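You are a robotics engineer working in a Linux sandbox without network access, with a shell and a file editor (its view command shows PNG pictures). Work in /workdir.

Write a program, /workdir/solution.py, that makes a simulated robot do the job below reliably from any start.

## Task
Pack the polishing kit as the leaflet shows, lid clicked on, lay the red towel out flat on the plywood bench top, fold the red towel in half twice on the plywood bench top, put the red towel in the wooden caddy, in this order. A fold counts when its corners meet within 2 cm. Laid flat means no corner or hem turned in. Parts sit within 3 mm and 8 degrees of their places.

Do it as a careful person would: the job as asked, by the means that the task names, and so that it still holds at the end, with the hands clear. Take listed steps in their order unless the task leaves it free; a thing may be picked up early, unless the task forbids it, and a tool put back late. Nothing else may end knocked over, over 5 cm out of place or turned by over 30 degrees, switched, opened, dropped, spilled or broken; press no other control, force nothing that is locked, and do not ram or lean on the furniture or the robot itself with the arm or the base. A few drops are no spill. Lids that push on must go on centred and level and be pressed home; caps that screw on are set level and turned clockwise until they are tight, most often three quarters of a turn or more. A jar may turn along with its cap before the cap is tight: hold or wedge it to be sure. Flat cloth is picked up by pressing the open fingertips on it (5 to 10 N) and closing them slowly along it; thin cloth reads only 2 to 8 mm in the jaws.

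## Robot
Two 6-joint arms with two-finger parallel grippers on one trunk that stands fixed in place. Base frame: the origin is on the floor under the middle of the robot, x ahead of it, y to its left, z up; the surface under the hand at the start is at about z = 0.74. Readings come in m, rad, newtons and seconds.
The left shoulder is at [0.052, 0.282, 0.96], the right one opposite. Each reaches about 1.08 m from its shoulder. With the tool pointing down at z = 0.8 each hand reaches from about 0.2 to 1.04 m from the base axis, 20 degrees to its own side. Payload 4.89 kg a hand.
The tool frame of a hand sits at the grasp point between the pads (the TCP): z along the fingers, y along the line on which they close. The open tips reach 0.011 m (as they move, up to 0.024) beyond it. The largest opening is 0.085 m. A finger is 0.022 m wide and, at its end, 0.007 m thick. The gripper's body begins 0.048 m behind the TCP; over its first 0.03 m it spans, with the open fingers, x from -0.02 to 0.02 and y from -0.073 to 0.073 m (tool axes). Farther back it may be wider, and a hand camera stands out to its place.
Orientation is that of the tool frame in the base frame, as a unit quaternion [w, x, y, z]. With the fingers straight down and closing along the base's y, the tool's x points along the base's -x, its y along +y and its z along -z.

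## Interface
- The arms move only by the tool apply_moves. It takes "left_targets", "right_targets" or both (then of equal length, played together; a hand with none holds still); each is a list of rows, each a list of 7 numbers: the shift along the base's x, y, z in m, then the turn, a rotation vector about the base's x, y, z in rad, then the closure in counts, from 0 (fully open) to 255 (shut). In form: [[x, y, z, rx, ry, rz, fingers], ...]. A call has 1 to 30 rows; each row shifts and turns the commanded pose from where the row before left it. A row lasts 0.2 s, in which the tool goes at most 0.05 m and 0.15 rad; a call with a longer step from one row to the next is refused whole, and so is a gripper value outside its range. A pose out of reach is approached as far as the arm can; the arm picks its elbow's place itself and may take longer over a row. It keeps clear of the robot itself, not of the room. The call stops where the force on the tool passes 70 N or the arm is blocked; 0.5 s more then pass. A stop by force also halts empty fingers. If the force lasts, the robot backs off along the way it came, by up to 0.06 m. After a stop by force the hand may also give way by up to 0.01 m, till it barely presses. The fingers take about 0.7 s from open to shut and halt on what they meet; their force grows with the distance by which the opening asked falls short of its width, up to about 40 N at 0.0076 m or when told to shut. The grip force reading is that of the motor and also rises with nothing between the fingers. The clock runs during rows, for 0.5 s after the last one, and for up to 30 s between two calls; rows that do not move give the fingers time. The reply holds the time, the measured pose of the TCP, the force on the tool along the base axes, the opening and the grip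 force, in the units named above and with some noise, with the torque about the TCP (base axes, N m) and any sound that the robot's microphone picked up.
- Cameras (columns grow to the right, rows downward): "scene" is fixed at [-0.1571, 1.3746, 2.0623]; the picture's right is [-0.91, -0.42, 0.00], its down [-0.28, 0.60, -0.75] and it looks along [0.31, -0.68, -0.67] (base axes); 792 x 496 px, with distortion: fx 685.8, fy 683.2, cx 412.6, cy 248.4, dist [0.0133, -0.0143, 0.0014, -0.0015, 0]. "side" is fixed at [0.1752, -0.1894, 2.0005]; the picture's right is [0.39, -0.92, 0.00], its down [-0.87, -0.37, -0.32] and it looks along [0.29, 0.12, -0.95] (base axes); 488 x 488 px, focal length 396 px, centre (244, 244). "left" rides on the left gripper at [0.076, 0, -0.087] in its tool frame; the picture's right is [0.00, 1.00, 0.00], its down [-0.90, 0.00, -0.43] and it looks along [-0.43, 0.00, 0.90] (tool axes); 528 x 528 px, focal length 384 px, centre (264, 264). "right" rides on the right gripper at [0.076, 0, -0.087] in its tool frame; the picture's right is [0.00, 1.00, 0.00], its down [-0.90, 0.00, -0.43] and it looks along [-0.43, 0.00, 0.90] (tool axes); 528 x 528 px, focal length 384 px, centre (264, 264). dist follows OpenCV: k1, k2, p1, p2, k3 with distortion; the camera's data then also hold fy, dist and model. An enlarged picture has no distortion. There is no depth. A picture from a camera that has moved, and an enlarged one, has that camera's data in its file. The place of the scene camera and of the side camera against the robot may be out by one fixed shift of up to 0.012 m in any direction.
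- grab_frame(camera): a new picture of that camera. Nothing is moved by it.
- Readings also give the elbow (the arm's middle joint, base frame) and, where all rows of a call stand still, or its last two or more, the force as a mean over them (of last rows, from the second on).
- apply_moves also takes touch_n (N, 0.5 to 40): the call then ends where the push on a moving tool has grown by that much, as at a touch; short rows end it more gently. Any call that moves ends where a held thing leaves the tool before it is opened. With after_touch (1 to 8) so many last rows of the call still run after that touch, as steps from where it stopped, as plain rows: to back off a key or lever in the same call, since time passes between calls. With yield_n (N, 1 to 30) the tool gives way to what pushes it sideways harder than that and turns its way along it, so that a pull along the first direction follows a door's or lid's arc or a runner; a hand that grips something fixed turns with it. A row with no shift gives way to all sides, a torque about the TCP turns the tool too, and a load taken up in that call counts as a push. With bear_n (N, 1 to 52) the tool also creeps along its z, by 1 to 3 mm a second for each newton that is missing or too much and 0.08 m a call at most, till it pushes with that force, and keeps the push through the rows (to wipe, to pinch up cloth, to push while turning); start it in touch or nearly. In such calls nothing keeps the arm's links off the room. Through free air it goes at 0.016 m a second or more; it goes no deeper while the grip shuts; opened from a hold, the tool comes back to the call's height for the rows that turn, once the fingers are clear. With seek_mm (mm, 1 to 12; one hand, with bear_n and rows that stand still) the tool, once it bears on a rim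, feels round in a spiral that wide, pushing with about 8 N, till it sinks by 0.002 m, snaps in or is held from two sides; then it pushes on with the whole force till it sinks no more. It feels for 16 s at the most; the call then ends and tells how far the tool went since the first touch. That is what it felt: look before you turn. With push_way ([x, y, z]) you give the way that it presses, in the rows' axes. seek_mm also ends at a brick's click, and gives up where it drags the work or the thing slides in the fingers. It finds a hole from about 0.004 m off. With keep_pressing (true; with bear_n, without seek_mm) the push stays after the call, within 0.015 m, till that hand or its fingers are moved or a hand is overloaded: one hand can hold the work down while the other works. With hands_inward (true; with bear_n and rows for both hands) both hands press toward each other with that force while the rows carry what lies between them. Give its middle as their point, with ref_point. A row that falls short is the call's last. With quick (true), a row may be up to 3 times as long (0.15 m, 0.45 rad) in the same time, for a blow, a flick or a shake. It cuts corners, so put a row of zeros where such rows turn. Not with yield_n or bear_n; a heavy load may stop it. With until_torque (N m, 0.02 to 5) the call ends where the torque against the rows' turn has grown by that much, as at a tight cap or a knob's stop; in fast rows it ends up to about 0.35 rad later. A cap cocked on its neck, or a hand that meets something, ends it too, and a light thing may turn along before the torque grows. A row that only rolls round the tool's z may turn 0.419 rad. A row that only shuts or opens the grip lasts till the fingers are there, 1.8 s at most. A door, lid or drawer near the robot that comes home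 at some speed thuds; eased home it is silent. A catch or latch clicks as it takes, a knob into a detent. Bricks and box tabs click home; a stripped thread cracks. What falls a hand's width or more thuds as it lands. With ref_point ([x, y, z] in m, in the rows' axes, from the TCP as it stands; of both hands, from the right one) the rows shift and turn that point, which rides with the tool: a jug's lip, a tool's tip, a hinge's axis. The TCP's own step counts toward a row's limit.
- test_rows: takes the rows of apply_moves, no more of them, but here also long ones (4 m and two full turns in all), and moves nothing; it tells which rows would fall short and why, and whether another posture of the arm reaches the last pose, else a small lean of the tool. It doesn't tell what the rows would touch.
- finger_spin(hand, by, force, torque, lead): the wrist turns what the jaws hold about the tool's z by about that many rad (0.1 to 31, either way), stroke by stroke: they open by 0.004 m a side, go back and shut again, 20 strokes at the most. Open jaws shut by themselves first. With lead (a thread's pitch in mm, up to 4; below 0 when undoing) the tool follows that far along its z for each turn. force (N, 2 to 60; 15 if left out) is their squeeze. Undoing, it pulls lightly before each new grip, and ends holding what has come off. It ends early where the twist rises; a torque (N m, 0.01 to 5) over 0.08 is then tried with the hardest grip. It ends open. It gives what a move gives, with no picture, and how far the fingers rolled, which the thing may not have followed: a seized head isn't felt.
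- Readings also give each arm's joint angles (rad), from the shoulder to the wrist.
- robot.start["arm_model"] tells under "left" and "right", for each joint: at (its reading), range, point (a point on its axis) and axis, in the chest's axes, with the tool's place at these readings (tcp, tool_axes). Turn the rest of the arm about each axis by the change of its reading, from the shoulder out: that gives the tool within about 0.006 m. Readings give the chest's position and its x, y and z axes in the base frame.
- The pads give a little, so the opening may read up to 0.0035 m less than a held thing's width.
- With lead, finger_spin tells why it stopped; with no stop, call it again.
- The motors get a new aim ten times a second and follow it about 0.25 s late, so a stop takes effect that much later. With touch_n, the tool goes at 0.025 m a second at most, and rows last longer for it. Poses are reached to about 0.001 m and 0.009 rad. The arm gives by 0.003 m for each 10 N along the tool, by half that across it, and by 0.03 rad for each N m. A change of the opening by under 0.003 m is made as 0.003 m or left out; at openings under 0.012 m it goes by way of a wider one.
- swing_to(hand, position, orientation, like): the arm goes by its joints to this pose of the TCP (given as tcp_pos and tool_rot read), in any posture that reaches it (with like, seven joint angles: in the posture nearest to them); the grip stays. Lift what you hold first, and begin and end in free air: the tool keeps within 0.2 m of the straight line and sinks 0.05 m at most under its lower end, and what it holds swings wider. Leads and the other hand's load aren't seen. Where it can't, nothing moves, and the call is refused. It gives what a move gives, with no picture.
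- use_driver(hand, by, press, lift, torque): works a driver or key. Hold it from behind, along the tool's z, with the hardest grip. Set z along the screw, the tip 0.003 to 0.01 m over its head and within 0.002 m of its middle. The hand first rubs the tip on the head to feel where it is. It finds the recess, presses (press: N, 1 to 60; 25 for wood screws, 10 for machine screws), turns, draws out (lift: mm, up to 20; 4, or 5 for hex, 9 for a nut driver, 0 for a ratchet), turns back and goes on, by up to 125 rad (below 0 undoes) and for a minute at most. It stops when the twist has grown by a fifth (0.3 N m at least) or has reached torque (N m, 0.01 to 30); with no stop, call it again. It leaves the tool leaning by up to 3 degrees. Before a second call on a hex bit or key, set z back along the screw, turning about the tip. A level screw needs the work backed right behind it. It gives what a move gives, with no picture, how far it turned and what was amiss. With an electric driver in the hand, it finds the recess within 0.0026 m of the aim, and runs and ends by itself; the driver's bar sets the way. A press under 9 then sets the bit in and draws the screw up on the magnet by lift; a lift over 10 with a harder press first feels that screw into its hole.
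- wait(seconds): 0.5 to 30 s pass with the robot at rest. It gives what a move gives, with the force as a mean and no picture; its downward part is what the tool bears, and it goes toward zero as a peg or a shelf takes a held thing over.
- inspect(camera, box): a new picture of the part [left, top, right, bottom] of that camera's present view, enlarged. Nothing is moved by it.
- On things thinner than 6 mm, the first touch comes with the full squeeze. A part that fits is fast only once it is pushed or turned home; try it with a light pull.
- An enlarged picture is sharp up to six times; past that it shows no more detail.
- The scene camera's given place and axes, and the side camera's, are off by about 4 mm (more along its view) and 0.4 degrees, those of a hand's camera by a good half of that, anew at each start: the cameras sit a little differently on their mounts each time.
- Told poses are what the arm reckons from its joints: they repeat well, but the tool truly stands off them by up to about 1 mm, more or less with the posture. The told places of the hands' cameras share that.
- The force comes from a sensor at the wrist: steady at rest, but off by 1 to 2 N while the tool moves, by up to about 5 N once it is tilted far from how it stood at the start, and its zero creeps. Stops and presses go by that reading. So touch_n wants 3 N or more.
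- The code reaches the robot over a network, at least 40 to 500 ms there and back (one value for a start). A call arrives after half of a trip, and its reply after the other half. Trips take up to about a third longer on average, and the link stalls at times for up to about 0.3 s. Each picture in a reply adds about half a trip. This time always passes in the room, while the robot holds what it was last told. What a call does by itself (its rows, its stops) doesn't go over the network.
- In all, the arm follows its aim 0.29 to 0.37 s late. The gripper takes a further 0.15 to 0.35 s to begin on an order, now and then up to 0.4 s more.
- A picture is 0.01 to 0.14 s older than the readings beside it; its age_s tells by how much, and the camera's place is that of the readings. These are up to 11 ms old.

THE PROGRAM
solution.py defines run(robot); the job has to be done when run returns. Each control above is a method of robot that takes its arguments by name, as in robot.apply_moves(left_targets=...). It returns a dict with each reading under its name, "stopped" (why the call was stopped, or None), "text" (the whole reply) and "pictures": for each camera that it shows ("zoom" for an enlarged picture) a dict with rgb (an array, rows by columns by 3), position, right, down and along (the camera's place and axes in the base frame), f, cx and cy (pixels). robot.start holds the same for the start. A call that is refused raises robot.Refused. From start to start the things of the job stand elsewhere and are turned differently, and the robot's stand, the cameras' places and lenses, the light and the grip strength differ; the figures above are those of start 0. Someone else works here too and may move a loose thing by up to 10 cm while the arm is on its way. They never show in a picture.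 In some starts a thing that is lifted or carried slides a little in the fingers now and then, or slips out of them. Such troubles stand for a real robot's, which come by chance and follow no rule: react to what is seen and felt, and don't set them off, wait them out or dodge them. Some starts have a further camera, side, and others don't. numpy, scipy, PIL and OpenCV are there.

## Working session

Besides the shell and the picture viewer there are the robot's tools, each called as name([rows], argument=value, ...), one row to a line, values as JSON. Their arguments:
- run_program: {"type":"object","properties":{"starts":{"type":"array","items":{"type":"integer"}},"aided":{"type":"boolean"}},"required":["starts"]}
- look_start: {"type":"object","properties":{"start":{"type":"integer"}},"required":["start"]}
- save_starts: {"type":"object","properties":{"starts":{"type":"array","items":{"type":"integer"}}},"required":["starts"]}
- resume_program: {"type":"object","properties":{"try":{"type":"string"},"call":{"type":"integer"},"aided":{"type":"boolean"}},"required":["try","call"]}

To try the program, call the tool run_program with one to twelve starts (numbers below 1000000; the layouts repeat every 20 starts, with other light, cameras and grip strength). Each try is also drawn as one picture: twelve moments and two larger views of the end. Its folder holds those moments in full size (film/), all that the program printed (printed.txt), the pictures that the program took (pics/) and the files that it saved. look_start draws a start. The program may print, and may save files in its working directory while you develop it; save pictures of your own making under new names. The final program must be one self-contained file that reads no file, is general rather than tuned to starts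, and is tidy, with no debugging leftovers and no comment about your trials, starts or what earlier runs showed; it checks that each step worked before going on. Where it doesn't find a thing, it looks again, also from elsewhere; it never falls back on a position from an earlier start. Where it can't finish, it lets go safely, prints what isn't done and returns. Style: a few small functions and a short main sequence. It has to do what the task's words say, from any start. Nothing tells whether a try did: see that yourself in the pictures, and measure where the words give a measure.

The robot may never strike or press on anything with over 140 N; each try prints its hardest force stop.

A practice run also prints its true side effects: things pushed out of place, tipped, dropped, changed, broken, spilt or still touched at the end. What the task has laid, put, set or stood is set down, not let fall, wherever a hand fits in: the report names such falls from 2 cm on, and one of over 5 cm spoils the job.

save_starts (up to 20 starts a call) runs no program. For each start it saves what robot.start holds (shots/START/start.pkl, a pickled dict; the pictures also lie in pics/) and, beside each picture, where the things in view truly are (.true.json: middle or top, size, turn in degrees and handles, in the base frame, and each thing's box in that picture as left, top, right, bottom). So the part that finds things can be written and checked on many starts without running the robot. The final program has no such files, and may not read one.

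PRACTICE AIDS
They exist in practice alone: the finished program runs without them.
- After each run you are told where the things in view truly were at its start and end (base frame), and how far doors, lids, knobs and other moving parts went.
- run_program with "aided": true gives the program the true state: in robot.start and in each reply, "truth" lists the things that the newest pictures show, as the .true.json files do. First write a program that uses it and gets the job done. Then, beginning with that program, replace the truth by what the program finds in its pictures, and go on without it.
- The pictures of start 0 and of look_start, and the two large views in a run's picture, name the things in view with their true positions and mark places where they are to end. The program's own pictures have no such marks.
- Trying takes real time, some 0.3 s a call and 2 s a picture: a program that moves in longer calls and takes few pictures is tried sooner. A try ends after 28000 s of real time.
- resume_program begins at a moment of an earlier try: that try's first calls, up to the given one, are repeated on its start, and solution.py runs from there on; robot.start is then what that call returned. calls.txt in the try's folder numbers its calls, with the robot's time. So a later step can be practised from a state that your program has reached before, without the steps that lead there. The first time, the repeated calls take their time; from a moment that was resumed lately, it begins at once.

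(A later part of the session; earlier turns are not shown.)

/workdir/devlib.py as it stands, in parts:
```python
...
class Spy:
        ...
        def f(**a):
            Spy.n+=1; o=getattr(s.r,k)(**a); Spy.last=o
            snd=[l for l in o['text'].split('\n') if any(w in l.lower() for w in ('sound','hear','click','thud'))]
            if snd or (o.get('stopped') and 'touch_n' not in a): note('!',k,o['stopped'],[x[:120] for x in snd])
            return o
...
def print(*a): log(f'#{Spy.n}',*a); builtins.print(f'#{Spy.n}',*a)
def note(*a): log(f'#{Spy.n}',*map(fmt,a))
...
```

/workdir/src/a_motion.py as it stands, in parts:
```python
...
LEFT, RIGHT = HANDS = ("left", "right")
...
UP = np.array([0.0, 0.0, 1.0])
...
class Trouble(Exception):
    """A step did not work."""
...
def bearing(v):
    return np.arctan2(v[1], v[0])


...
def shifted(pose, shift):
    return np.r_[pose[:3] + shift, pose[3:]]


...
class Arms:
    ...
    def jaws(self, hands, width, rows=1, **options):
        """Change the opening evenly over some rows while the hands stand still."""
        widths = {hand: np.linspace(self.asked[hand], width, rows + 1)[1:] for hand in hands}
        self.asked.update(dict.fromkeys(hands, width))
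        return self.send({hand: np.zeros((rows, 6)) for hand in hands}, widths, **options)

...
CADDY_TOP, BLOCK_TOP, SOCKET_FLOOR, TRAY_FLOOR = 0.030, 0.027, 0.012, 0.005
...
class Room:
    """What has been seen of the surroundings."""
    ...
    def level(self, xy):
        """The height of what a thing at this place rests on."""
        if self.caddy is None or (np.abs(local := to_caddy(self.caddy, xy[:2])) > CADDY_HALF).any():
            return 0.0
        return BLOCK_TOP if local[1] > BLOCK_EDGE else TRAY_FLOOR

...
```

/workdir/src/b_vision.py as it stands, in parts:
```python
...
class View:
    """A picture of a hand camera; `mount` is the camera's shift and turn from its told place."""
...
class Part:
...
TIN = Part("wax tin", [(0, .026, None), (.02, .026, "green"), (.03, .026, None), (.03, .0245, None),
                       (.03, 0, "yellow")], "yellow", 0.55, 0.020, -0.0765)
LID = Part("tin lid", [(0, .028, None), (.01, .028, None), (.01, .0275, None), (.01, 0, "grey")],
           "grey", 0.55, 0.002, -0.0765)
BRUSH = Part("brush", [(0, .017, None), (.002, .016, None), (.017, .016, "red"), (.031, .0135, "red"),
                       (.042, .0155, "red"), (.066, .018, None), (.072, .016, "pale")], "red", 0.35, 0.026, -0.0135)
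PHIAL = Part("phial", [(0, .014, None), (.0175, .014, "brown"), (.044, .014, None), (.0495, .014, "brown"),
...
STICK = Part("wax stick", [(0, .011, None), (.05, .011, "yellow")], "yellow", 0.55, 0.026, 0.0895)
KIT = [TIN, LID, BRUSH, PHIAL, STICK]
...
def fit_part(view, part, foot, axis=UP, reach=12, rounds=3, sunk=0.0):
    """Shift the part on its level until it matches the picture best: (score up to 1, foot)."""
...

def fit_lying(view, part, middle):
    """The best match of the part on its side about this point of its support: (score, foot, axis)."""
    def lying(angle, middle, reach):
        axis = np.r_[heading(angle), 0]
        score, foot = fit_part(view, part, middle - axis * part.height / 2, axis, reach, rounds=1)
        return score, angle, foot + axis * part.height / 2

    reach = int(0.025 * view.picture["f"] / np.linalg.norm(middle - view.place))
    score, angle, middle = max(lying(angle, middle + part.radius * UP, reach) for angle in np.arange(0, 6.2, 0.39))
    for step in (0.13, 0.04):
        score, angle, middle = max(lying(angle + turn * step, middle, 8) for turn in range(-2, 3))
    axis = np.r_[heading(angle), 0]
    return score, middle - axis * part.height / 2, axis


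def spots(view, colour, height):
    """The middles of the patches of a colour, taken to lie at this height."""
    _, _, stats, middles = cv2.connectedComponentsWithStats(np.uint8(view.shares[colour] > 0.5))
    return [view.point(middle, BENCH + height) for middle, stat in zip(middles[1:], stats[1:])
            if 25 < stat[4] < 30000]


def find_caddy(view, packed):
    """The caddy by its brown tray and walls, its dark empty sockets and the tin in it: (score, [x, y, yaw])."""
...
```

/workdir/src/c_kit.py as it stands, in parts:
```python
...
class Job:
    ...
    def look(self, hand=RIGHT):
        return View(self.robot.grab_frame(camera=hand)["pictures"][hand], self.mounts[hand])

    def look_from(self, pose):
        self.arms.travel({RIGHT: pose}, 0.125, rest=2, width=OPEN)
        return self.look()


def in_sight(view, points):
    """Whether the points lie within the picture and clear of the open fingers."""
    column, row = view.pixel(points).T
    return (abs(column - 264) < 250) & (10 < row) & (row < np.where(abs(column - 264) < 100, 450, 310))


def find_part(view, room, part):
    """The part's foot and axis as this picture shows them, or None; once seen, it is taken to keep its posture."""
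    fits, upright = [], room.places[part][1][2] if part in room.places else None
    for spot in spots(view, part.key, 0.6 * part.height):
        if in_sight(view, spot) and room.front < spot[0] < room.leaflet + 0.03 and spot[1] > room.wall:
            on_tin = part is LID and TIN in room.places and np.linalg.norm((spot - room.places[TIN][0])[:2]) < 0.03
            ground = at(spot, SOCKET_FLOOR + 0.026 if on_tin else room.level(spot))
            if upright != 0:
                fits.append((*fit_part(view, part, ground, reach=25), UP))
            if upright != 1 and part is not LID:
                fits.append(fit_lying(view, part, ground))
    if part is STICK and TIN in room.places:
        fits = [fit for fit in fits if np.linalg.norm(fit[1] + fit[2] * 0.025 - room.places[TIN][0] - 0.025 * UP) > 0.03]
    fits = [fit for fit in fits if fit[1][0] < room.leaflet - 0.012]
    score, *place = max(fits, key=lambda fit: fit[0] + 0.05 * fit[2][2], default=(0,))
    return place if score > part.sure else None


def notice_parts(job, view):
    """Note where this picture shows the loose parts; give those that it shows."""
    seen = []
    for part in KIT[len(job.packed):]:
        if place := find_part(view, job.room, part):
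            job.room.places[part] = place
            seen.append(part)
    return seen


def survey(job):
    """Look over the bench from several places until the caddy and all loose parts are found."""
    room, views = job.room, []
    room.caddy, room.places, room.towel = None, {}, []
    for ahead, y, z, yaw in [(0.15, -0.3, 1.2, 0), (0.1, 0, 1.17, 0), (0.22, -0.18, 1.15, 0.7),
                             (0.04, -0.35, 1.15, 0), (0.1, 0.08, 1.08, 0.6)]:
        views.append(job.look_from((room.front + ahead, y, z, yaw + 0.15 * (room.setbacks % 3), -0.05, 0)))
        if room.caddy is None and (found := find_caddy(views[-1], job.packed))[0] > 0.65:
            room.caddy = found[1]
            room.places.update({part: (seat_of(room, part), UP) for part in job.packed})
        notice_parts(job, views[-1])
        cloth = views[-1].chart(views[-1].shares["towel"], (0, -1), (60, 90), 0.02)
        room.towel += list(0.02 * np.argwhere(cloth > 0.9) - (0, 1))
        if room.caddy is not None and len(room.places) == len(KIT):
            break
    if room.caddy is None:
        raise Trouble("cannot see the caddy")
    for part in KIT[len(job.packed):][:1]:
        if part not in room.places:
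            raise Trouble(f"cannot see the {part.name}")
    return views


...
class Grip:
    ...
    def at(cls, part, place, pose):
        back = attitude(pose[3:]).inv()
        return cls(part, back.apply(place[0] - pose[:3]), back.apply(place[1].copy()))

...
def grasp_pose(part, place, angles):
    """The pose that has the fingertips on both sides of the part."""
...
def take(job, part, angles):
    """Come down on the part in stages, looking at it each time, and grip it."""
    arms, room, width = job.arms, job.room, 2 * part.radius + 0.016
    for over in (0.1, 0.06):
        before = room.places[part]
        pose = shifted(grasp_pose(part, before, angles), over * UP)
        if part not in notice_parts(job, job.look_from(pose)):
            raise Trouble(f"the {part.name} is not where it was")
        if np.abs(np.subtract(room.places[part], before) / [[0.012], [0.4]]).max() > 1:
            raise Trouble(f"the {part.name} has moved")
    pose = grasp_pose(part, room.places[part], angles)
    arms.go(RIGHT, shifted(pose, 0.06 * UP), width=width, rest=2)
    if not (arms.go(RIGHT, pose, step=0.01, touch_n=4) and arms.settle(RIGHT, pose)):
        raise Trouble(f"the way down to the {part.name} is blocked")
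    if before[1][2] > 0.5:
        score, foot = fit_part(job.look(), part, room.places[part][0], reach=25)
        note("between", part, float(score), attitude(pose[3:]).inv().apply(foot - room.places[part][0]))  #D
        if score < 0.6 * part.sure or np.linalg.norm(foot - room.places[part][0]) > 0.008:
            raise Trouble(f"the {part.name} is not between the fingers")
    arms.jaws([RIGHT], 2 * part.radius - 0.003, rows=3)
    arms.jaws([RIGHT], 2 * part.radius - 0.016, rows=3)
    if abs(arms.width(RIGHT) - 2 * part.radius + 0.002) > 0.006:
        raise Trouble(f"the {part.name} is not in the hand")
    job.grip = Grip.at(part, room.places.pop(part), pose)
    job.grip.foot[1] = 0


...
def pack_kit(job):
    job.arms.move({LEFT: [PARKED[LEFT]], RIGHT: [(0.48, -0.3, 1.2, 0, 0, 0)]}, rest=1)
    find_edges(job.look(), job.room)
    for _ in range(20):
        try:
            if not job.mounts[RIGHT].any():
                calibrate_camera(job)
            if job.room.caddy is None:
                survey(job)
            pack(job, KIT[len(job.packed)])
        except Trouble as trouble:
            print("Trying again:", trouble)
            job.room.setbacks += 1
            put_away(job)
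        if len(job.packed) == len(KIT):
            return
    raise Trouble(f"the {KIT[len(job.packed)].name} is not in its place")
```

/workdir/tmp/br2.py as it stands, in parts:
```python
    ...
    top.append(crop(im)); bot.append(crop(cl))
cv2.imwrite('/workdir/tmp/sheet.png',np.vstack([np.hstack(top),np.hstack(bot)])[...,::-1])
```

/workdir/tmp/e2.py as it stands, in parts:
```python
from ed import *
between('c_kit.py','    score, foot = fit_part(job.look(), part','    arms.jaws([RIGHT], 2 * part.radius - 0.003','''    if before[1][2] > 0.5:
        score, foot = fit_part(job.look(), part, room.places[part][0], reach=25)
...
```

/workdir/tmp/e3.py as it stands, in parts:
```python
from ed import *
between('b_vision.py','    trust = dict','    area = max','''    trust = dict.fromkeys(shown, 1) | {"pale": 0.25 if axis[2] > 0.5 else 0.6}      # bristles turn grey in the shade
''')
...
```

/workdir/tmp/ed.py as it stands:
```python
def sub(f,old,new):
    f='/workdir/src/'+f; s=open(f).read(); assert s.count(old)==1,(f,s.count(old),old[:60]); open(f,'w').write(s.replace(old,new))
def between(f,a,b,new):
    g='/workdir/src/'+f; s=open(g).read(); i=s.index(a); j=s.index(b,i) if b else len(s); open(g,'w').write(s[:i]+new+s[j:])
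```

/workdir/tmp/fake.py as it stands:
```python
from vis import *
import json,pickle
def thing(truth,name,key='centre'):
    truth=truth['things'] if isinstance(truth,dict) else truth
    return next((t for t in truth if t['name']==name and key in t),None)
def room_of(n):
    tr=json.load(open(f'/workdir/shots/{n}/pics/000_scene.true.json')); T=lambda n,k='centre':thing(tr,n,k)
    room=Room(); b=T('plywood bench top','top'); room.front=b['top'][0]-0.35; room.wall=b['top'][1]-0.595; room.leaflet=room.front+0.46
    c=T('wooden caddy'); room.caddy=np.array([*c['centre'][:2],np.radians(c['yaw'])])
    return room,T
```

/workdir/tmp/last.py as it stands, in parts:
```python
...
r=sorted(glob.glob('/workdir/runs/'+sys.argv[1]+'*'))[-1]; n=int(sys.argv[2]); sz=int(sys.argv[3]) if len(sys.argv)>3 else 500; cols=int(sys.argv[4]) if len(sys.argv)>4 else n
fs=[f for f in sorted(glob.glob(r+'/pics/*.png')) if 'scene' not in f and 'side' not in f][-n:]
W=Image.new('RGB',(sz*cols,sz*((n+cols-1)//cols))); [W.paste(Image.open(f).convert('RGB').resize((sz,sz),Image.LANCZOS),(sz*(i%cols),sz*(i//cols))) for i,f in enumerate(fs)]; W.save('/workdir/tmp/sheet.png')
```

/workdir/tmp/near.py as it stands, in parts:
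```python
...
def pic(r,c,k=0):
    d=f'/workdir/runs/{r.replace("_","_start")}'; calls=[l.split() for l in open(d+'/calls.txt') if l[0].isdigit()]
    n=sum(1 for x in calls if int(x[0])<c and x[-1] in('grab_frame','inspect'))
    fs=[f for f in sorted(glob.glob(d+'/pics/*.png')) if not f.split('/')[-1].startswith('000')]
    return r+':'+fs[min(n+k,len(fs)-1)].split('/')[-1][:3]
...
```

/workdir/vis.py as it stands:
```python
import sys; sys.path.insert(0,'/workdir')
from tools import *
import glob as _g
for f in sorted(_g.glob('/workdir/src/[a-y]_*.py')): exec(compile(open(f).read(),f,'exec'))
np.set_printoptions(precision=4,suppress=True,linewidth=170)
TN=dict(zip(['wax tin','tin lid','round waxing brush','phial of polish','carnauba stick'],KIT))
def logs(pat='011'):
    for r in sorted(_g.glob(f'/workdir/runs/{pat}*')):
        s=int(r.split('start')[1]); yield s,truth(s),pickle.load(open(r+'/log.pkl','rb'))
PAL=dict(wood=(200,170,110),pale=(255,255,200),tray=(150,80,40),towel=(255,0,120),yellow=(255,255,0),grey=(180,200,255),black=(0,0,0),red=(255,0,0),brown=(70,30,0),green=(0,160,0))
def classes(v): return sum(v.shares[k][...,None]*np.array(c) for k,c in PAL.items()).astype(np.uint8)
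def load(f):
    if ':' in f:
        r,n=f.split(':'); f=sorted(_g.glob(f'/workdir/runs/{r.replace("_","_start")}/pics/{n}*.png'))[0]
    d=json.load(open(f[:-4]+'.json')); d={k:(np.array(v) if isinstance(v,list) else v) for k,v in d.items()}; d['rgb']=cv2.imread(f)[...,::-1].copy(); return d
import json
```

```bash
cd /workdir && grep "stand" runs/062_start33/log.txt | head -5 | cut -c1-150; grep "stand wax" runs/062_start24/log.txt | head -3| cut -c1-150; cat > tmp/cls.py <<'P'
from vis import *
import glob
def pic(r,c):
    d=f'/workdir/runs/{r.replace("_","_start")}'; calls=[l.split() for l in open(d+'/calls.txt') if l[0].isdigit()]
    n=sum(1 for x in calls if int(x[0])<c and x[-1] in('grab_frame','inspect'))
    return [f for f in sorted(glob.glob(d+'/pics/*.png')) if not f.split('/')[-1].startswith('000')][n]
if __name__=='__main__':
    sz=int(sys.argv[1]); T=[];B=[]
    for s in sys.argv[2:]:
        r,c=s.split(':'); v=View(load(pic(r,int(c))))
        cl=np.clip(sum(np.minimum(v.shares[k],1)[...,None]*np.array(c) for k,c in PAL.items() if not(k=='grey'))/np.maximum(sum(np.minimum(v.shares[k],1) for k in PAL if k!='grey'),1e-3)[...,None],0,255).astype(np.uint8)
        T.append(cv2.resize(v.picture['rgb'],(sz,sz),interpolation=cv2.INTER_AREA)); B.append(cv2.resize(cl,(sz,sz),interpolation=cv2.INTER_AREA))
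    cv2.imwrite('/workdir/tmp/sheet.png',np.vstack([np.hstack(T),np.hstack(B)])[...,::-1])
P
./py tmp/cls.py 400 062_33:66 062_33:95 062_33:99 062_33:105
```

```text
#97 stand brush [ 0.61 -0.23  0.76] [ 0.18 -0.98  0.  ] 0.010 [ 0.61 -0.28  0.77  1.75 -0.5   0.  ]
#103 stand brush [ 0.61 -0.23  0.76] [ 0.14 -0.99  0.  ] 0.010 [ 0.61 -0.28  0.77  1.71 -0.5   0.  ]
#109 stand brush [ 0.61 -0.23  0.76] [ 0.18 -0.98  0.  ] 0.010 [ 0.61 -0.28  0.77  1.75 -0.5   0.  ]
#115 stand brush [ 0.61 -0.23  0.76] [ 0.18 -0.98  0.  ] 0.010 [ 0.61 -0.28  0.77  1.75 -0.5   0.  ]
#121 stand brush [ 0.61 -0.23  0.76] [ 0.14 -0.99  0.  ] 0.010 [ 0.61 -0.28  0.77  1.71 -0.5   0.  ]
#184 stand wax stick [ 0.66 -0.14  0.75] [0.98 0.21 0.  ] -0.041 [ 0.69 -0.14  0.77  0.21  0.2   0.  ]
#190 stand wax stick [ 0.66 -0.14  0.75] [0.99 0.17 0.  ] -0.040 [ 0.69 -0.14  0.77  0.17  0.2   0.  ]
#196 stand wax stick [ 0.66 -0.14  0.75] [0.98 0.21 0.  ] -0.042 [ 0.69 -0.14  0.77  0.21  0.2   0.  ]
```

View /workdir/tmp/sheet.png

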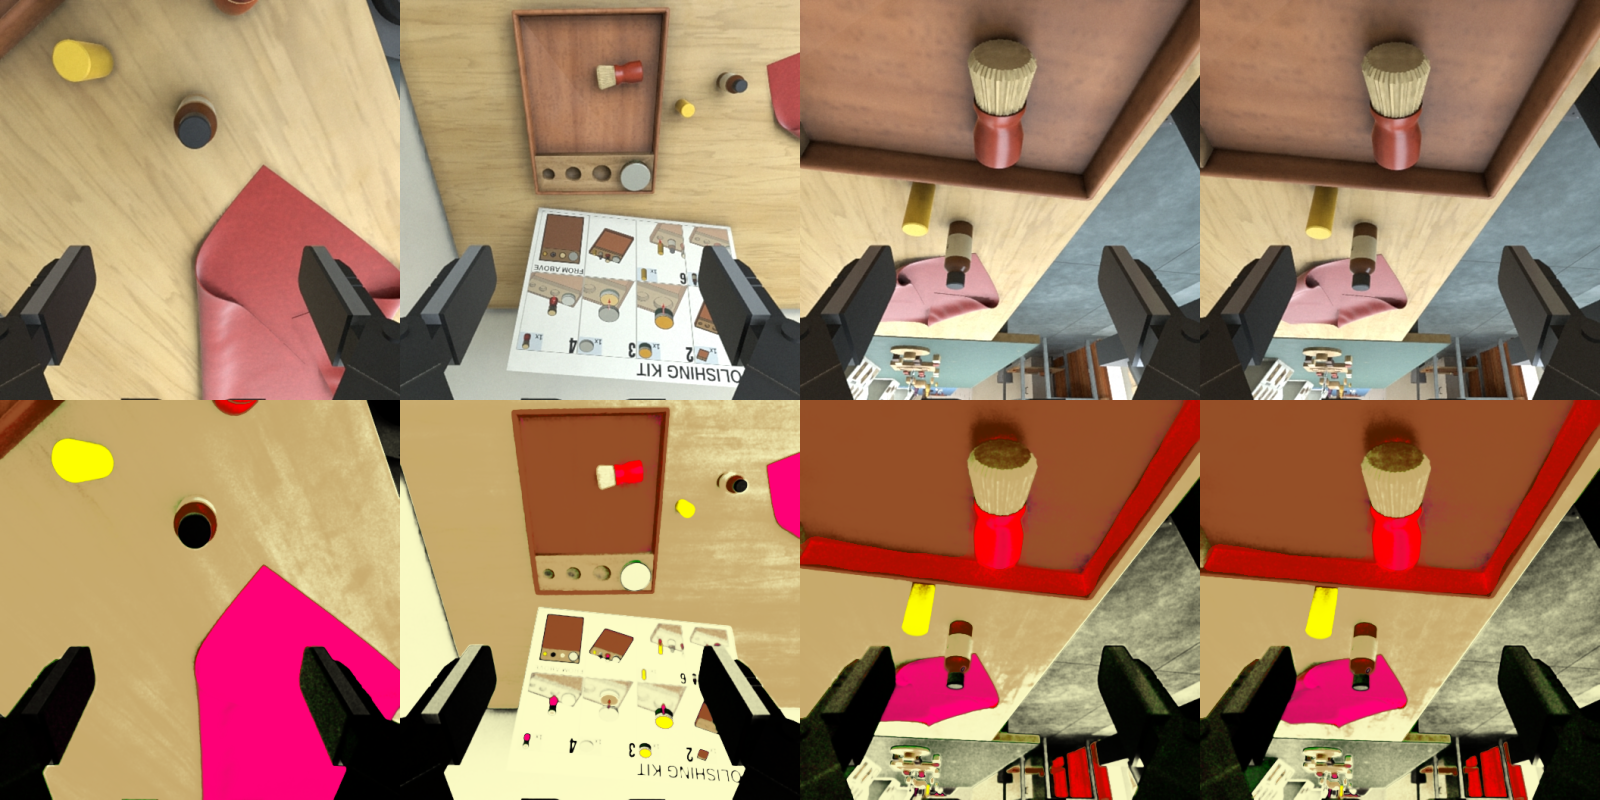

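```bash
cd /workdir && cat > tmp/sv.py <<'P'
from vis import *
from fake import room_of,thing
import glob as g
from multiprocessing import Pool
def one(r):
    s=int(r.split('start')[1]); room,T=room_of(s%60); out=[]
    fs=[f for f in sorted(g.glob(r+'/pics/*right.png'))[2:6] if load(f)['position'][2]>1.15][:2]
    for f in fs:
        v=View(load(f))
        for name,part in TN.items():
            t=T(name)
            if t is None: continue
            true=false=0; c=np.array(t['centre'])
            for spot in spots(v,part.key,0.6*part.height):
                if in_sight(v,spot) and room.front<spot[0]<room.leaflet+0.03 and spot[1]>room.wall:
                    gr=at(spot,room.level(spot)); fits=[(*fit_part(v,part,gr,reach=25),UP)]+([fit_lying(v,part,gr)] if part is not LID else [])
                    for sc,ft,ax in fits:
                        if ft[0]>room.leaflet-0.012: continue
                        if ax[2] and np.linalg.norm((ft-c)[:2])<0.015: true=max(true,sc)
                        elif part is STICK and np.linalg.norm((ft+ax*.025)[:2]-T('wax tin')['centre'][:2])<0.035: pass
                        else: false=max(false,sc-0.05*(1-ax[2]))
            out.append((part.name,true,false,bool(in_sight(v,c)),f[14:]))
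    return out
R=sum(Pool(4).map(one,g.glob('/workdir/runs/04[79]_*')+g.glob('/workdir/runs/054_*')+g.glob('/workdir/runs/06[12]_*')+g.glob('/workdir/runs/04[56]_*')),[])
for p in KIT:
    x=[r for r in R if r[0]==p.name]; tr=np.array([r[1] for r in x if r[3]]); fa=np.array([r[2] for r in x])
    print(p.name,p.sure,len(x),'true',np.percentile(tr,[0,5,20,50]).round(2),'false',np.percentile(fa,[50,80,95,100]).round(2),'wrong',[(r[4][:11]+r[4][-14:-10],round(r[1],2),round(r[2],2)) for r in x if r[2]>max(r[1],p.sure)][:5])
P
cd tmp; ../py sv.py
```

```text
python3.13: can't open file '/workdir/sv.py': [Errno 2] No such file or directory
```

```bash
cd /workdir && ./py tmp/sv.py
```

```text
wax tin 0.55 51 true [0.77 0.77 0.78 0.79] false [0.34 0.37 0.4  0.42] wrong []
tin lid 0.55 51 true [0.76 0.79 0.84 0.87] false [0.   0.   0.25 0.27] wrong []
brush 0.35 51 true [0.   0.47 0.54 0.64] false [0.36 0.39 0.41 0.41] wrong []
phial 0.3 51 true [0.44 0.46 0.47 0.51] false [0.12 0.14 0.15 0.16] wrong []
wax stick 0.55 51 true [0.79 0.82 0.83 0.84] false [0.5  0.6  0.68 0.71] wrong []
```

```bash
cd /workdir && cat > tmp/e4.py <<'P'
from ed import *
sub('b_vision.py','"red", 0.35,','"red", 0.4,')
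between('b_vision.py','def fit_lying','    def lying','''def fit_lying(view, part, middle, angles=np.arange(0, 6.2, 0.39)):
    """The best match of the part on its side, near this middle and one of these directions: (score, foot, axis)."""
''')
sub('b_vision.py','max(lying(angle, middle + part.radius * UP, reach) for angle in np.arange(0, 6.2, 0.39))','max(lying(angle, middle, reach) for angle in angles)')
between('c_kit.py','def find_part','    if part is STICK','''def find_part(view, room, part):
    """The part's foot and axis as this picture shows them, or None."""
    fits = []
    for spot in spots(view, part.key, 0.6 * part.height):
        if in_sight(view, spot) and room.front < spot[0] < room.leaflet + 0.03 and spot[1] > room.wall:
            on_tin = part is LID and TIN in room.places and np.linalg.norm((spot - room.places[TIN][0])[:2]) < 0.03
            ground = at(spot, SOCKET_FLOOR + 0.026 if on_tin else room.level(spot))
            fits.append((*fit_part(view, part, ground, reach=25), UP))
            if part is not LID:
                fits.append(fit_lying(view, part, ground + part.radius * UP))
''')
between('c_kit.py','def notice_parts','def survey','''def track(view, part, place, within):
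    """The part's place as a close picture shows it; it must still be about where it was."""
    foot, axis = place
    if axis[2] > 0.5:
        score, *found = *fit_part(view, part, foot, reach=30), UP
    else:
        score, *found = fit_lying(view, part, foot + axis * part.height / 2, [bearing(axis)])
    note("track", part, float(score), found[0] - foot)  #D
    if score < 0.55 * part.sure or np.linalg.norm(found[0] - foot) > within:
        raise Trouble(f"the {part.name} is not where it was")
    return found


''')
sub('c_kit.py','''        notice_parts(job, views[-1])
''','''        for part in KIT:
            if part not in room.places and (place := find_part(views[-1], room, part)):
                room.places[part] = place
''')
between('c_kit.py','''        before = room.places[part]''','''    pose = grasp_pose(part, room.places[part], angles)
    arms.go''','''        view = job.look_from(shifted(grasp_pose(part, room.places[part], angles), over * UP))
        room.places[part] = track(view, part, room.places[part], 0.014)
''')
between('c_kit.py','    if before[1][2] > 0.5:','    arms.jaws([RIGHT], 2 * part.radius - 0.003','''    if room.places[part][1][2] > 0.5:
        track(job.look(), part, room.places[part], 0.008)
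''')
sub('c_kit.py','''            if job.room.caddy is None:
                survey(job)
''','''            if job.room.caddy is None or KIT[len(job.packed)] not in job.room.places:
                survey(job)
''')
P
cd tmp && python e4.py && cd .. && cat > tmp/tk.py <<'P'
from vis import *
import vis
from cls import pic
vis.note=lambda *a:print('  ',*[x.name if isinstance(x,Part) else np.round(x,3) if not isinstance(x,str) else x for x in a])
for r,part,s,looks in [('062_33',BRUSH,95,(99,105)),('062_24',STICK,182,(186,192))]:
    v=View(load(pic(r,s))); room=Room(0.5,-0.63,0.96); room.caddy=find_caddy(v,KIT[:2])[1]; place=find_part(v,room,part); print(place)
    for c in looks:
        try: print(track(View(load(pic(r,c))),part,place,0.014)[1])
        except Trouble as t: print(t)
P
./py tmp/tk.py; sed -n '/^def survey/,/^def calibrate_camera/p' src/c_kit.py
```

```text
[array([ 0.6073, -0.2322,  0.762 ]), array([ 0.1372, -0.9905,  0.    ])]
   track brush 0.297 [ 0.002 -0.004  0.   ]
[ 0.1372 -0.9905  0.    ]
   track brush 0.298 [ 0.002 -0.004  0.   ]
[ 0.1372 -0.9905  0.    ]
[array([ 0.6565, -0.1421,  0.751 ]), array([0.9856, 0.1692, 0.    ])]
   track wax stick 0.919 [-0.     0.001  0.   ]
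[0.9856 0.1692 0.    ]
   track wax stick 0.919 [0.    0.001 0.   ]
[0.9856 0.1692 0.    ]
def survey(job):
    """Look over the bench from several places until the caddy and all loose parts are found."""
    room, views = job.room, []
    room.caddy, room.places, room.towel = None, {}, []
    for ahead, y, z, yaw in [(0.15, -0.3, 1.2, 0), (0.1, 0, 1.17, 0), (0.22, -0.18, 1.15, 0.7),
                             (0.04, -0.35, 1.15, 0), (0.1, 0.08, 1.08, 0.6)]:
        views.append(job.look_from((room.front + ahead, y, z, yaw + 0.15 * (room.setbacks % 3), -0.05, 0)))
        if room.caddy is None and (found := find_caddy(views[-1], job.packed))[0] > 0.65:
            room.caddy = found[1]
            room.places.update({part: (seat_of(room, part), UP) for part in job.packed})
        for part in KIT:
            if part not in room.places and (place := find_part(views[-1], room, part)):
                room.places[part] = place
        cloth = views[-1].chart(views[-1].shares["towel"], (0, -1), (60, 90), 0.02)
        room.towel += list(0.02 * np.argwhere(cloth > 0.9) - (0, 1))
        if room.caddy is not None and len(room.places) == len(KIT):
            break
    if room.caddy is None:
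        raise Trouble("cannot see the caddy")
    for part in KIT[len(job.packed):][:1]:
        if part not in room.places:
            raise Trouble(f"cannot see the {part.name}")
    return views


def calibrate_camera(job):
```

```bash
cd /workdir; ls; wc -l src/*.py; cat final.sh dev.sh; cat src/a_motion.py
```

```text
dev.sh
devlib.py
exp.py
exp2.py
exp3.py
exp_drop.py
exp_pinch.py
final.sh
grid.py
lib0.py
pick.py
pics
py
runs
sh_log.py
sheet.py
sheets.py
shots
solution.py
src
start0
tmp
tools.py
vis.py
  279 src/a_motion.py
  244 src/b_vision.py
  371 src/c_kit.py
  210 src/d_towel.py
  209 src/e_fold.py
   42 src/f_main.py
 1355 total
#!/bin/bash
cd /workdir; python - <<'P'
import glob
parts=[''.join(l for l in open(f) if not l.rstrip().endswith('#D')).strip('\n') for f in sorted(glob.glob('src/[a-y]_*.py'))]
open('solution.py','w').write('\n\n\n'.join(parts)+'\n')
P
python -c "import ast;ast.parse(open('solution.py').read())"; wc -l solution.py
#!/bin/bash
cd /workdir; cat src/[a-y]_*.py devlib.py ${1:-exp.py} > solution.py; python -m pyflakes solution.py 2>/dev/null; python -c "import ast;ast.parse(open('solution.py').read())"
"""Pack the polishing kit, spread the red towel, fold it twice and lay it in the caddy.

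A pose is [x, y, z, yaw, pitch, roll] of a TCP in the base frame; at zero angles the fingers point
down and close along y. Lengths are in metres, angles in radians.
"""
from dataclasses import dataclass, field
from itertools import product

import cv2
import numpy as np
from scipy import ndimage
from scipy.optimize import least_squares
from scipy.spatial.transform import Rotation

LEFT, RIGHT = HANDS = ("left", "right")
SIDE, OTHER = {LEFT: 1, RIGHT: -1}, {LEFT: RIGHT, RIGHT: LEFT}
DOWN = Rotation.from_quat([0, 1, 0, 0])
UP = np.array([0.0, 0.0, 1.0])
AHEAD, ASIDE = np.eye(2)
BENCH = 0.74
OPEN = 0.085
LENS = np.array([0.076, 0.0, -0.087])       # hand camera, in the tool frame
PARKED = {LEFT: (0.36, 0.46, 1.05, 0, 0, 0), RIGHT: (0.40, -0.30, 1.05, 0, 0, 0)}


class Trouble(Exception):
    """A step did not work."""


# ---------------------------------------------------------------- geometry

def unit(v):
    return np.asarray(v, float) / np.linalg.norm(v)


def across(v):
    """The level vector a quarter turn to the left of v."""
    return np.array([-v[1], v[0]])


def heading(angle):
    return np.array([np.cos(angle), np.sin(angle)])


def bearing(v):
    return np.arctan2(v[1], v[0])


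def at(xy, height=0.0):
    """The point at this height over the bench."""
    return np.array([xy[0], xy[1], BENCH + height])


def attitude(angles):
    return Rotation.from_euler("ZYX", angles) * DOWN


def posed(point, offset, angles):
    """The pose that brings a point of the tool frame (offset) to a point of the base frame."""
    return np.r_[point - attitude(angles).apply(np.array(offset, float)), angles]


def shifted(pose, shift):
    return np.r_[pose[:3] + shift, pose[3:]]


def steps_along(poses):
    """The shift and the turn from each pose to the next."""
    turns = attitude(poses[:, 3:])
    return np.c_[np.diff(poses[:, :3], axis=0), (turns[1:] * turns[:-1].inv()).as_rotvec()]


def tip_reach(width):
    """How far the fingertips stand beyond the TCP at this opening."""
    return np.sqrt(0.0575 ** 2 - (width / 2 - 0.0055) ** 2) - 0.033


def arm_balls(hand, pose):
    """Spare reach of the arm at this pose, and balls (x, y, z, radius) that cover wrist and forearm."""
    along = attitude(pose[3:]).apply(UP)
    shoulder = np.array([0.06, 0.42 * SIDE[hand], 0.96])
    third = pose[:3] - 0.242 * along
    span = third - shoulder
    swing = bearing(span) + SIDE[hand] * np.arcsin(min(1, 0.134 / np.hypot(*span[:2])))
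    normal = np.r_[across(heading(swing)), 0]
    back = -unit(np.cross(along, normal))
    second = third + 0.1 * back
    first = second + 0.134 * SIDE[hand] * normal
    stretch = np.linalg.norm(first - shoulder)
    elbow = (shoulder + first) / 2 + np.sqrt(max(0, 0.167 - stretch ** 2 / 4)) * np.cross(unit(first - shoulder), normal)
    centres = [third, second + 0.02 * back, first + 0.015 * SIDE[hand] * normal, *np.linspace(first, elbow, 5)[1:]]
    return 0.817 - stretch, np.c_[centres, [0.06] * 7]


# ---------------------------------------------------------------- motion

class Arms:
    """Moves the hands along waypoints, always starting from where they are measured to be."""

    def __init__(self, robot):
        self.robot = robot
        self.now = robot.start
        self.clicked = False
        self.asked = {hand: OPEN if self.width(hand) > 0.08 else 0.0 for hand in HANDS}

    def pose(self, hand):
        turn = Rotation.from_quat(np.roll(self.now[hand + "_tool_rot"], -1))
        return np.r_[self.now[hand + "_tcp_pos"], (turn * DOWN.inv()).as_euler("ZYX")]

    def width(self, hand):
        return self.now[hand + "_grip_width"]

    def force(self, hand):
        return np.array(self.now[hand + "_force"])

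    def send(self, steps, widths, **options):
        """Play steps and openings for each hand; tell whether all of them ran."""
        rows = {hand + "_targets": np.c_[steps[hand], 255 * (1 - np.array(widths[hand]) / OPEN)].tolist()
                for hand in steps}
        for first in range(0, len(next(iter(rows.values()))), 30):
            chunk = {name: part[first:first + 30] for name, part in rows.items()}
            self.now = self.robot.apply_moves(**chunk, **options)
            self.clicked |= any(line.startswith("heard") and ("snap" in line or "click" in line)
                                for line in self.now["text"].splitlines())
            if self.now["stopped"]:
                return False
        return True

    def move(self, paths, step=0.04, width=None, rest=0, **options):
        """Lead the hands together through their waypoints, at most `step` a row."""
        tracks = {hand: [self.pose(hand)] for hand in paths}
        for goals in zip(*paths.values()):
            legs = [np.array(goal, float) - tracks[hand][-1] for hand, goal in zip(paths, goals)]
            count = 1 + int(max(max(np.linalg.norm(leg[:3]) / step,
                                    np.abs(leg[3:]).sum() / min(0.14, 6 * step + 0.02)) for leg in legs))
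            for hand, leg in zip(paths, legs):
                tracks[hand] += list(tracks[hand][-1] + np.outer(np.arange(1, count + 1) / count, leg))
        steps, widths = {}, {}
        for hand, track in tracks.items():
            steps[hand] = steps_along(np.array(track + track[-1:] * rest))
            if width is not None:
                self.asked[hand] = width
            widths[hand] = [self.asked[hand]] * len(steps[hand])
        return self.send(steps, widths, **options)

    def lead(self, paths, **options):
        """Move, and make sure that the hands get there."""
        if not self.move(paths, **options) or not self.stand_at({hand: path[-1] for hand, path in paths.items()}):
            note("miss", *[self.pose(hand)[:3] - poses[-1][:3] for hand, poses in paths.items()], [l[:130] for l in self.now["text"].splitlines() if "short" in l])  #D
            raise Trouble(self.now["stopped"] or "a hand does not get to its place")

    def stand_at(self, poses):
        return all(np.linalg.norm(self.pose(hand)[:3] - pose[:3]) < 0.007 for hand, pose in poses.items())

    def reaches(self, paths):
        """Whether the arms can get through these waypoints."""
        rows = {}
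        for hand, path in paths.items():
            steps = steps_along(np.array([self.pose(hand), *path]))
            rows[hand + "_targets"] = np.c_[steps, np.zeros(len(steps))].tolist()
        return "short" not in self.robot.test_rows(**rows)["text"]

    def go(self, hand, *waypoints, **options):
        return self.move({hand: waypoints}, **options)

    def settle(self, hand, pose):
        """Correct the last fraction of a millimetre; tell whether the pose is reached."""
        for _ in range(3):
            if np.linalg.norm(self.pose(hand)[:2] - pose[:2]) < 0.0004:
                break
            self.go(hand, pose, step=0.01, rest=1)
        return np.linalg.norm(self.pose(hand)[:3] - pose[:3]) < 0.003

    def jaws(self, hands, width, rows=1, **options):
        """Change the opening evenly over some rows while the hands stand still."""
        widths = {hand: np.linspace(self.asked[hand], width, rows + 1)[1:] for hand in hands}
        self.asked.update(dict.fromkeys(hands, width))
        return self.send({hand: np.zeros((rows, 6)) for hand in hands}, widths, **options)

    def raise_by(self, hands, height, **options):
        return self.move({hand: [shifted(self.pose(hand), height * UP)] for hand in hands}, **options)

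    def travel(self, goals, over=0.12, **options):
        """Rise until the TCPs are `over` the bench, cross, and come down to the goals."""
        paths = {}
        for hand, goal in goals.items():
            ends = [self.pose(hand), np.array(goal, float)]
            paths[hand] = [shifted(end, max(0, BENCH + over - end[2]) * UP) for end in ends] + ends[1:]
        there = self.move(paths, **options) and self.stand_at(goals)
        if not there: note("travel", [l[:150] for l in self.now["text"].splitlines() if "short" in l])  #D
        return there

    def park(self, *hands):
        if not self.stand_at({hand: PARKED[hand] for hand in hands}):
            self.travel({hand: PARKED[hand] for hand in hands}, 0.15, width=OPEN)


# ---------------------------------------------------------------- keeping clear

CADDY_HALF = np.array([0.118, 0.155])
CADDY_TOP, BLOCK_TOP, SOCKET_FLOOR, TRAY_FLOOR = 0.030, 0.027, 0.012, 0.005
BLOCK_EDGE, SOCKET_ROW = 0.075, 0.112       # across the caddy, from its middle
TRAY = (0.0, -0.037)


def to_caddy(caddy, xy):
    along = heading(caddy[2])
    return (xy - caddy[:2]) @ np.c_[along, across(along)]


def from_caddy(caddy, xy):
    along = heading(caddy[2])
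    return caddy[:2] + np.asarray(xy) @ np.array([along, across(along)])


def hand_balls(pose, width):
    """Balls (x, y, z, radius) that cover fingers, gripper and camera; the fingertips come first."""
    half, tip = width / 2, tip_reach(width)
    balls = [(x, side * y, z, radius) for x, y, z, radius in [
        (-0.008, half + 0.004, tip - 0.004, 0.004), (0.008, half + 0.004, tip - 0.004, 0.004),
        (0, half + 0.004, tip - 0.022, 0.011), (0, half + 0.012, tip - 0.045, 0.016),
        (0, 0.05, -0.065, 0.024)] for side in (-1, 1)]
    balls = np.array(balls + [(0, 0, -0.07, 0.025), (0, 0, -0.12, 0.045), (0.085, 0, -0.1, 0.03)])
    return np.c_[pose[:3] + attitude(pose[3:]).apply(balls[:, :3]), balls[:, 3]]


@dataclass
class Room:
    """What has been seen of the surroundings."""
    front: float = 0.3                      # x of the bench's near edge
    wall: float = -0.58                     # y of the bench's right edge, where the wall begins
    leaflet: float = 0.8                    # x of the leaflet's foot
    caddy: np.ndarray = None                # x, y, yaw
    places: dict = field(default_factory=dict)      # for each part, its foot and its axis
    towel: list = field(default_factory=list)       # points that the towel covers
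    setbacks: int = 0                       # after each one, the hand looks and reaches a little differently

    def level(self, xy):
        """The height of what a thing at this place rests on."""
        if self.caddy is None or (np.abs(local := to_caddy(self.caddy, xy[:2])) > CADDY_HALF).any():
            return 0.0
        return BLOCK_TOP if local[1] > BLOCK_EDGE else TRAY_FLOOR

    def home(self):
        """Where the flat towel's middle is in good reach of both hands and clear of the caddy."""
        corners = from_caddy(self.caddy, CADDY_HALF * list(product((-1, 1), repeat=2)))
        return np.array([self.front + 0.2, max(0.04, corners[:, 1].max() + 0.2)])

    def obstacles(self, points, ignore=()):
        """For each low obstacle, the points' level distance from it and their height over it."""
        local = to_caddy(self.caddy, points[:, :2])
        outside = (np.abs(local) - CADDY_HALF).max(axis=1)
        inside = np.minimum(-outside - 0.008, BLOCK_EDGE - local[:, 1])
        found = [] if "caddy" in ignore else [(np.maximum(outside, inside), points[:, 2] - BENCH - CADDY_TOP)]
        for part, (foot, axis) in self.places.items():
            if part not in ignore:
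                along = np.clip((points[:, :2] - foot[:2]) @ axis[:2], 0, part.height)
                aside = np.linalg.norm(points[:, :2] - foot[:2] - np.outer(along, axis[:2]), axis=1)
                top = foot[2] + (part.height if axis[2] > 0.5 else part.radius)
                found.append((aside - part.radius, points[:, 2] - top))
        return found

    def clearance(self, hand, pose, width, ignore=()):
        """The least room left to hand and wrist at this pose; spare reach counts as room too."""
        spare, arm = arm_balls(hand, pose)
        balls = np.r_[hand_balls(pose, width), arm]
        x, y, z, radius = balls.T
        gaps = [y - self.wall, 0.8 * (self.leaflet - x) + 0.58 * (z - BENCH), np.where(radius > 0.02, z - BENCH, 1)]
        gaps += [np.maximum(aside, above) for aside, above in self.obstacles(balls, ignore)]
        return min(spare - 0.005, (np.array(gaps) - radius).min())

    def best_pose(self, hand, options, width, ignore=(), enough=0.02):
        """Of (pose, cost) options, the cheapest one that leaves room; and its worth."""
        worths = [min(self.clearance(hand, pose, width, ignore), enough) - cost for pose, cost in options]
        best = np.argmax([worth + 0.002 * np.sin(self.setbacks * (pose[3] + 1))
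                          for worth, (pose, _) in zip(worths, options)])
        return options[best][0], worths[best]
```

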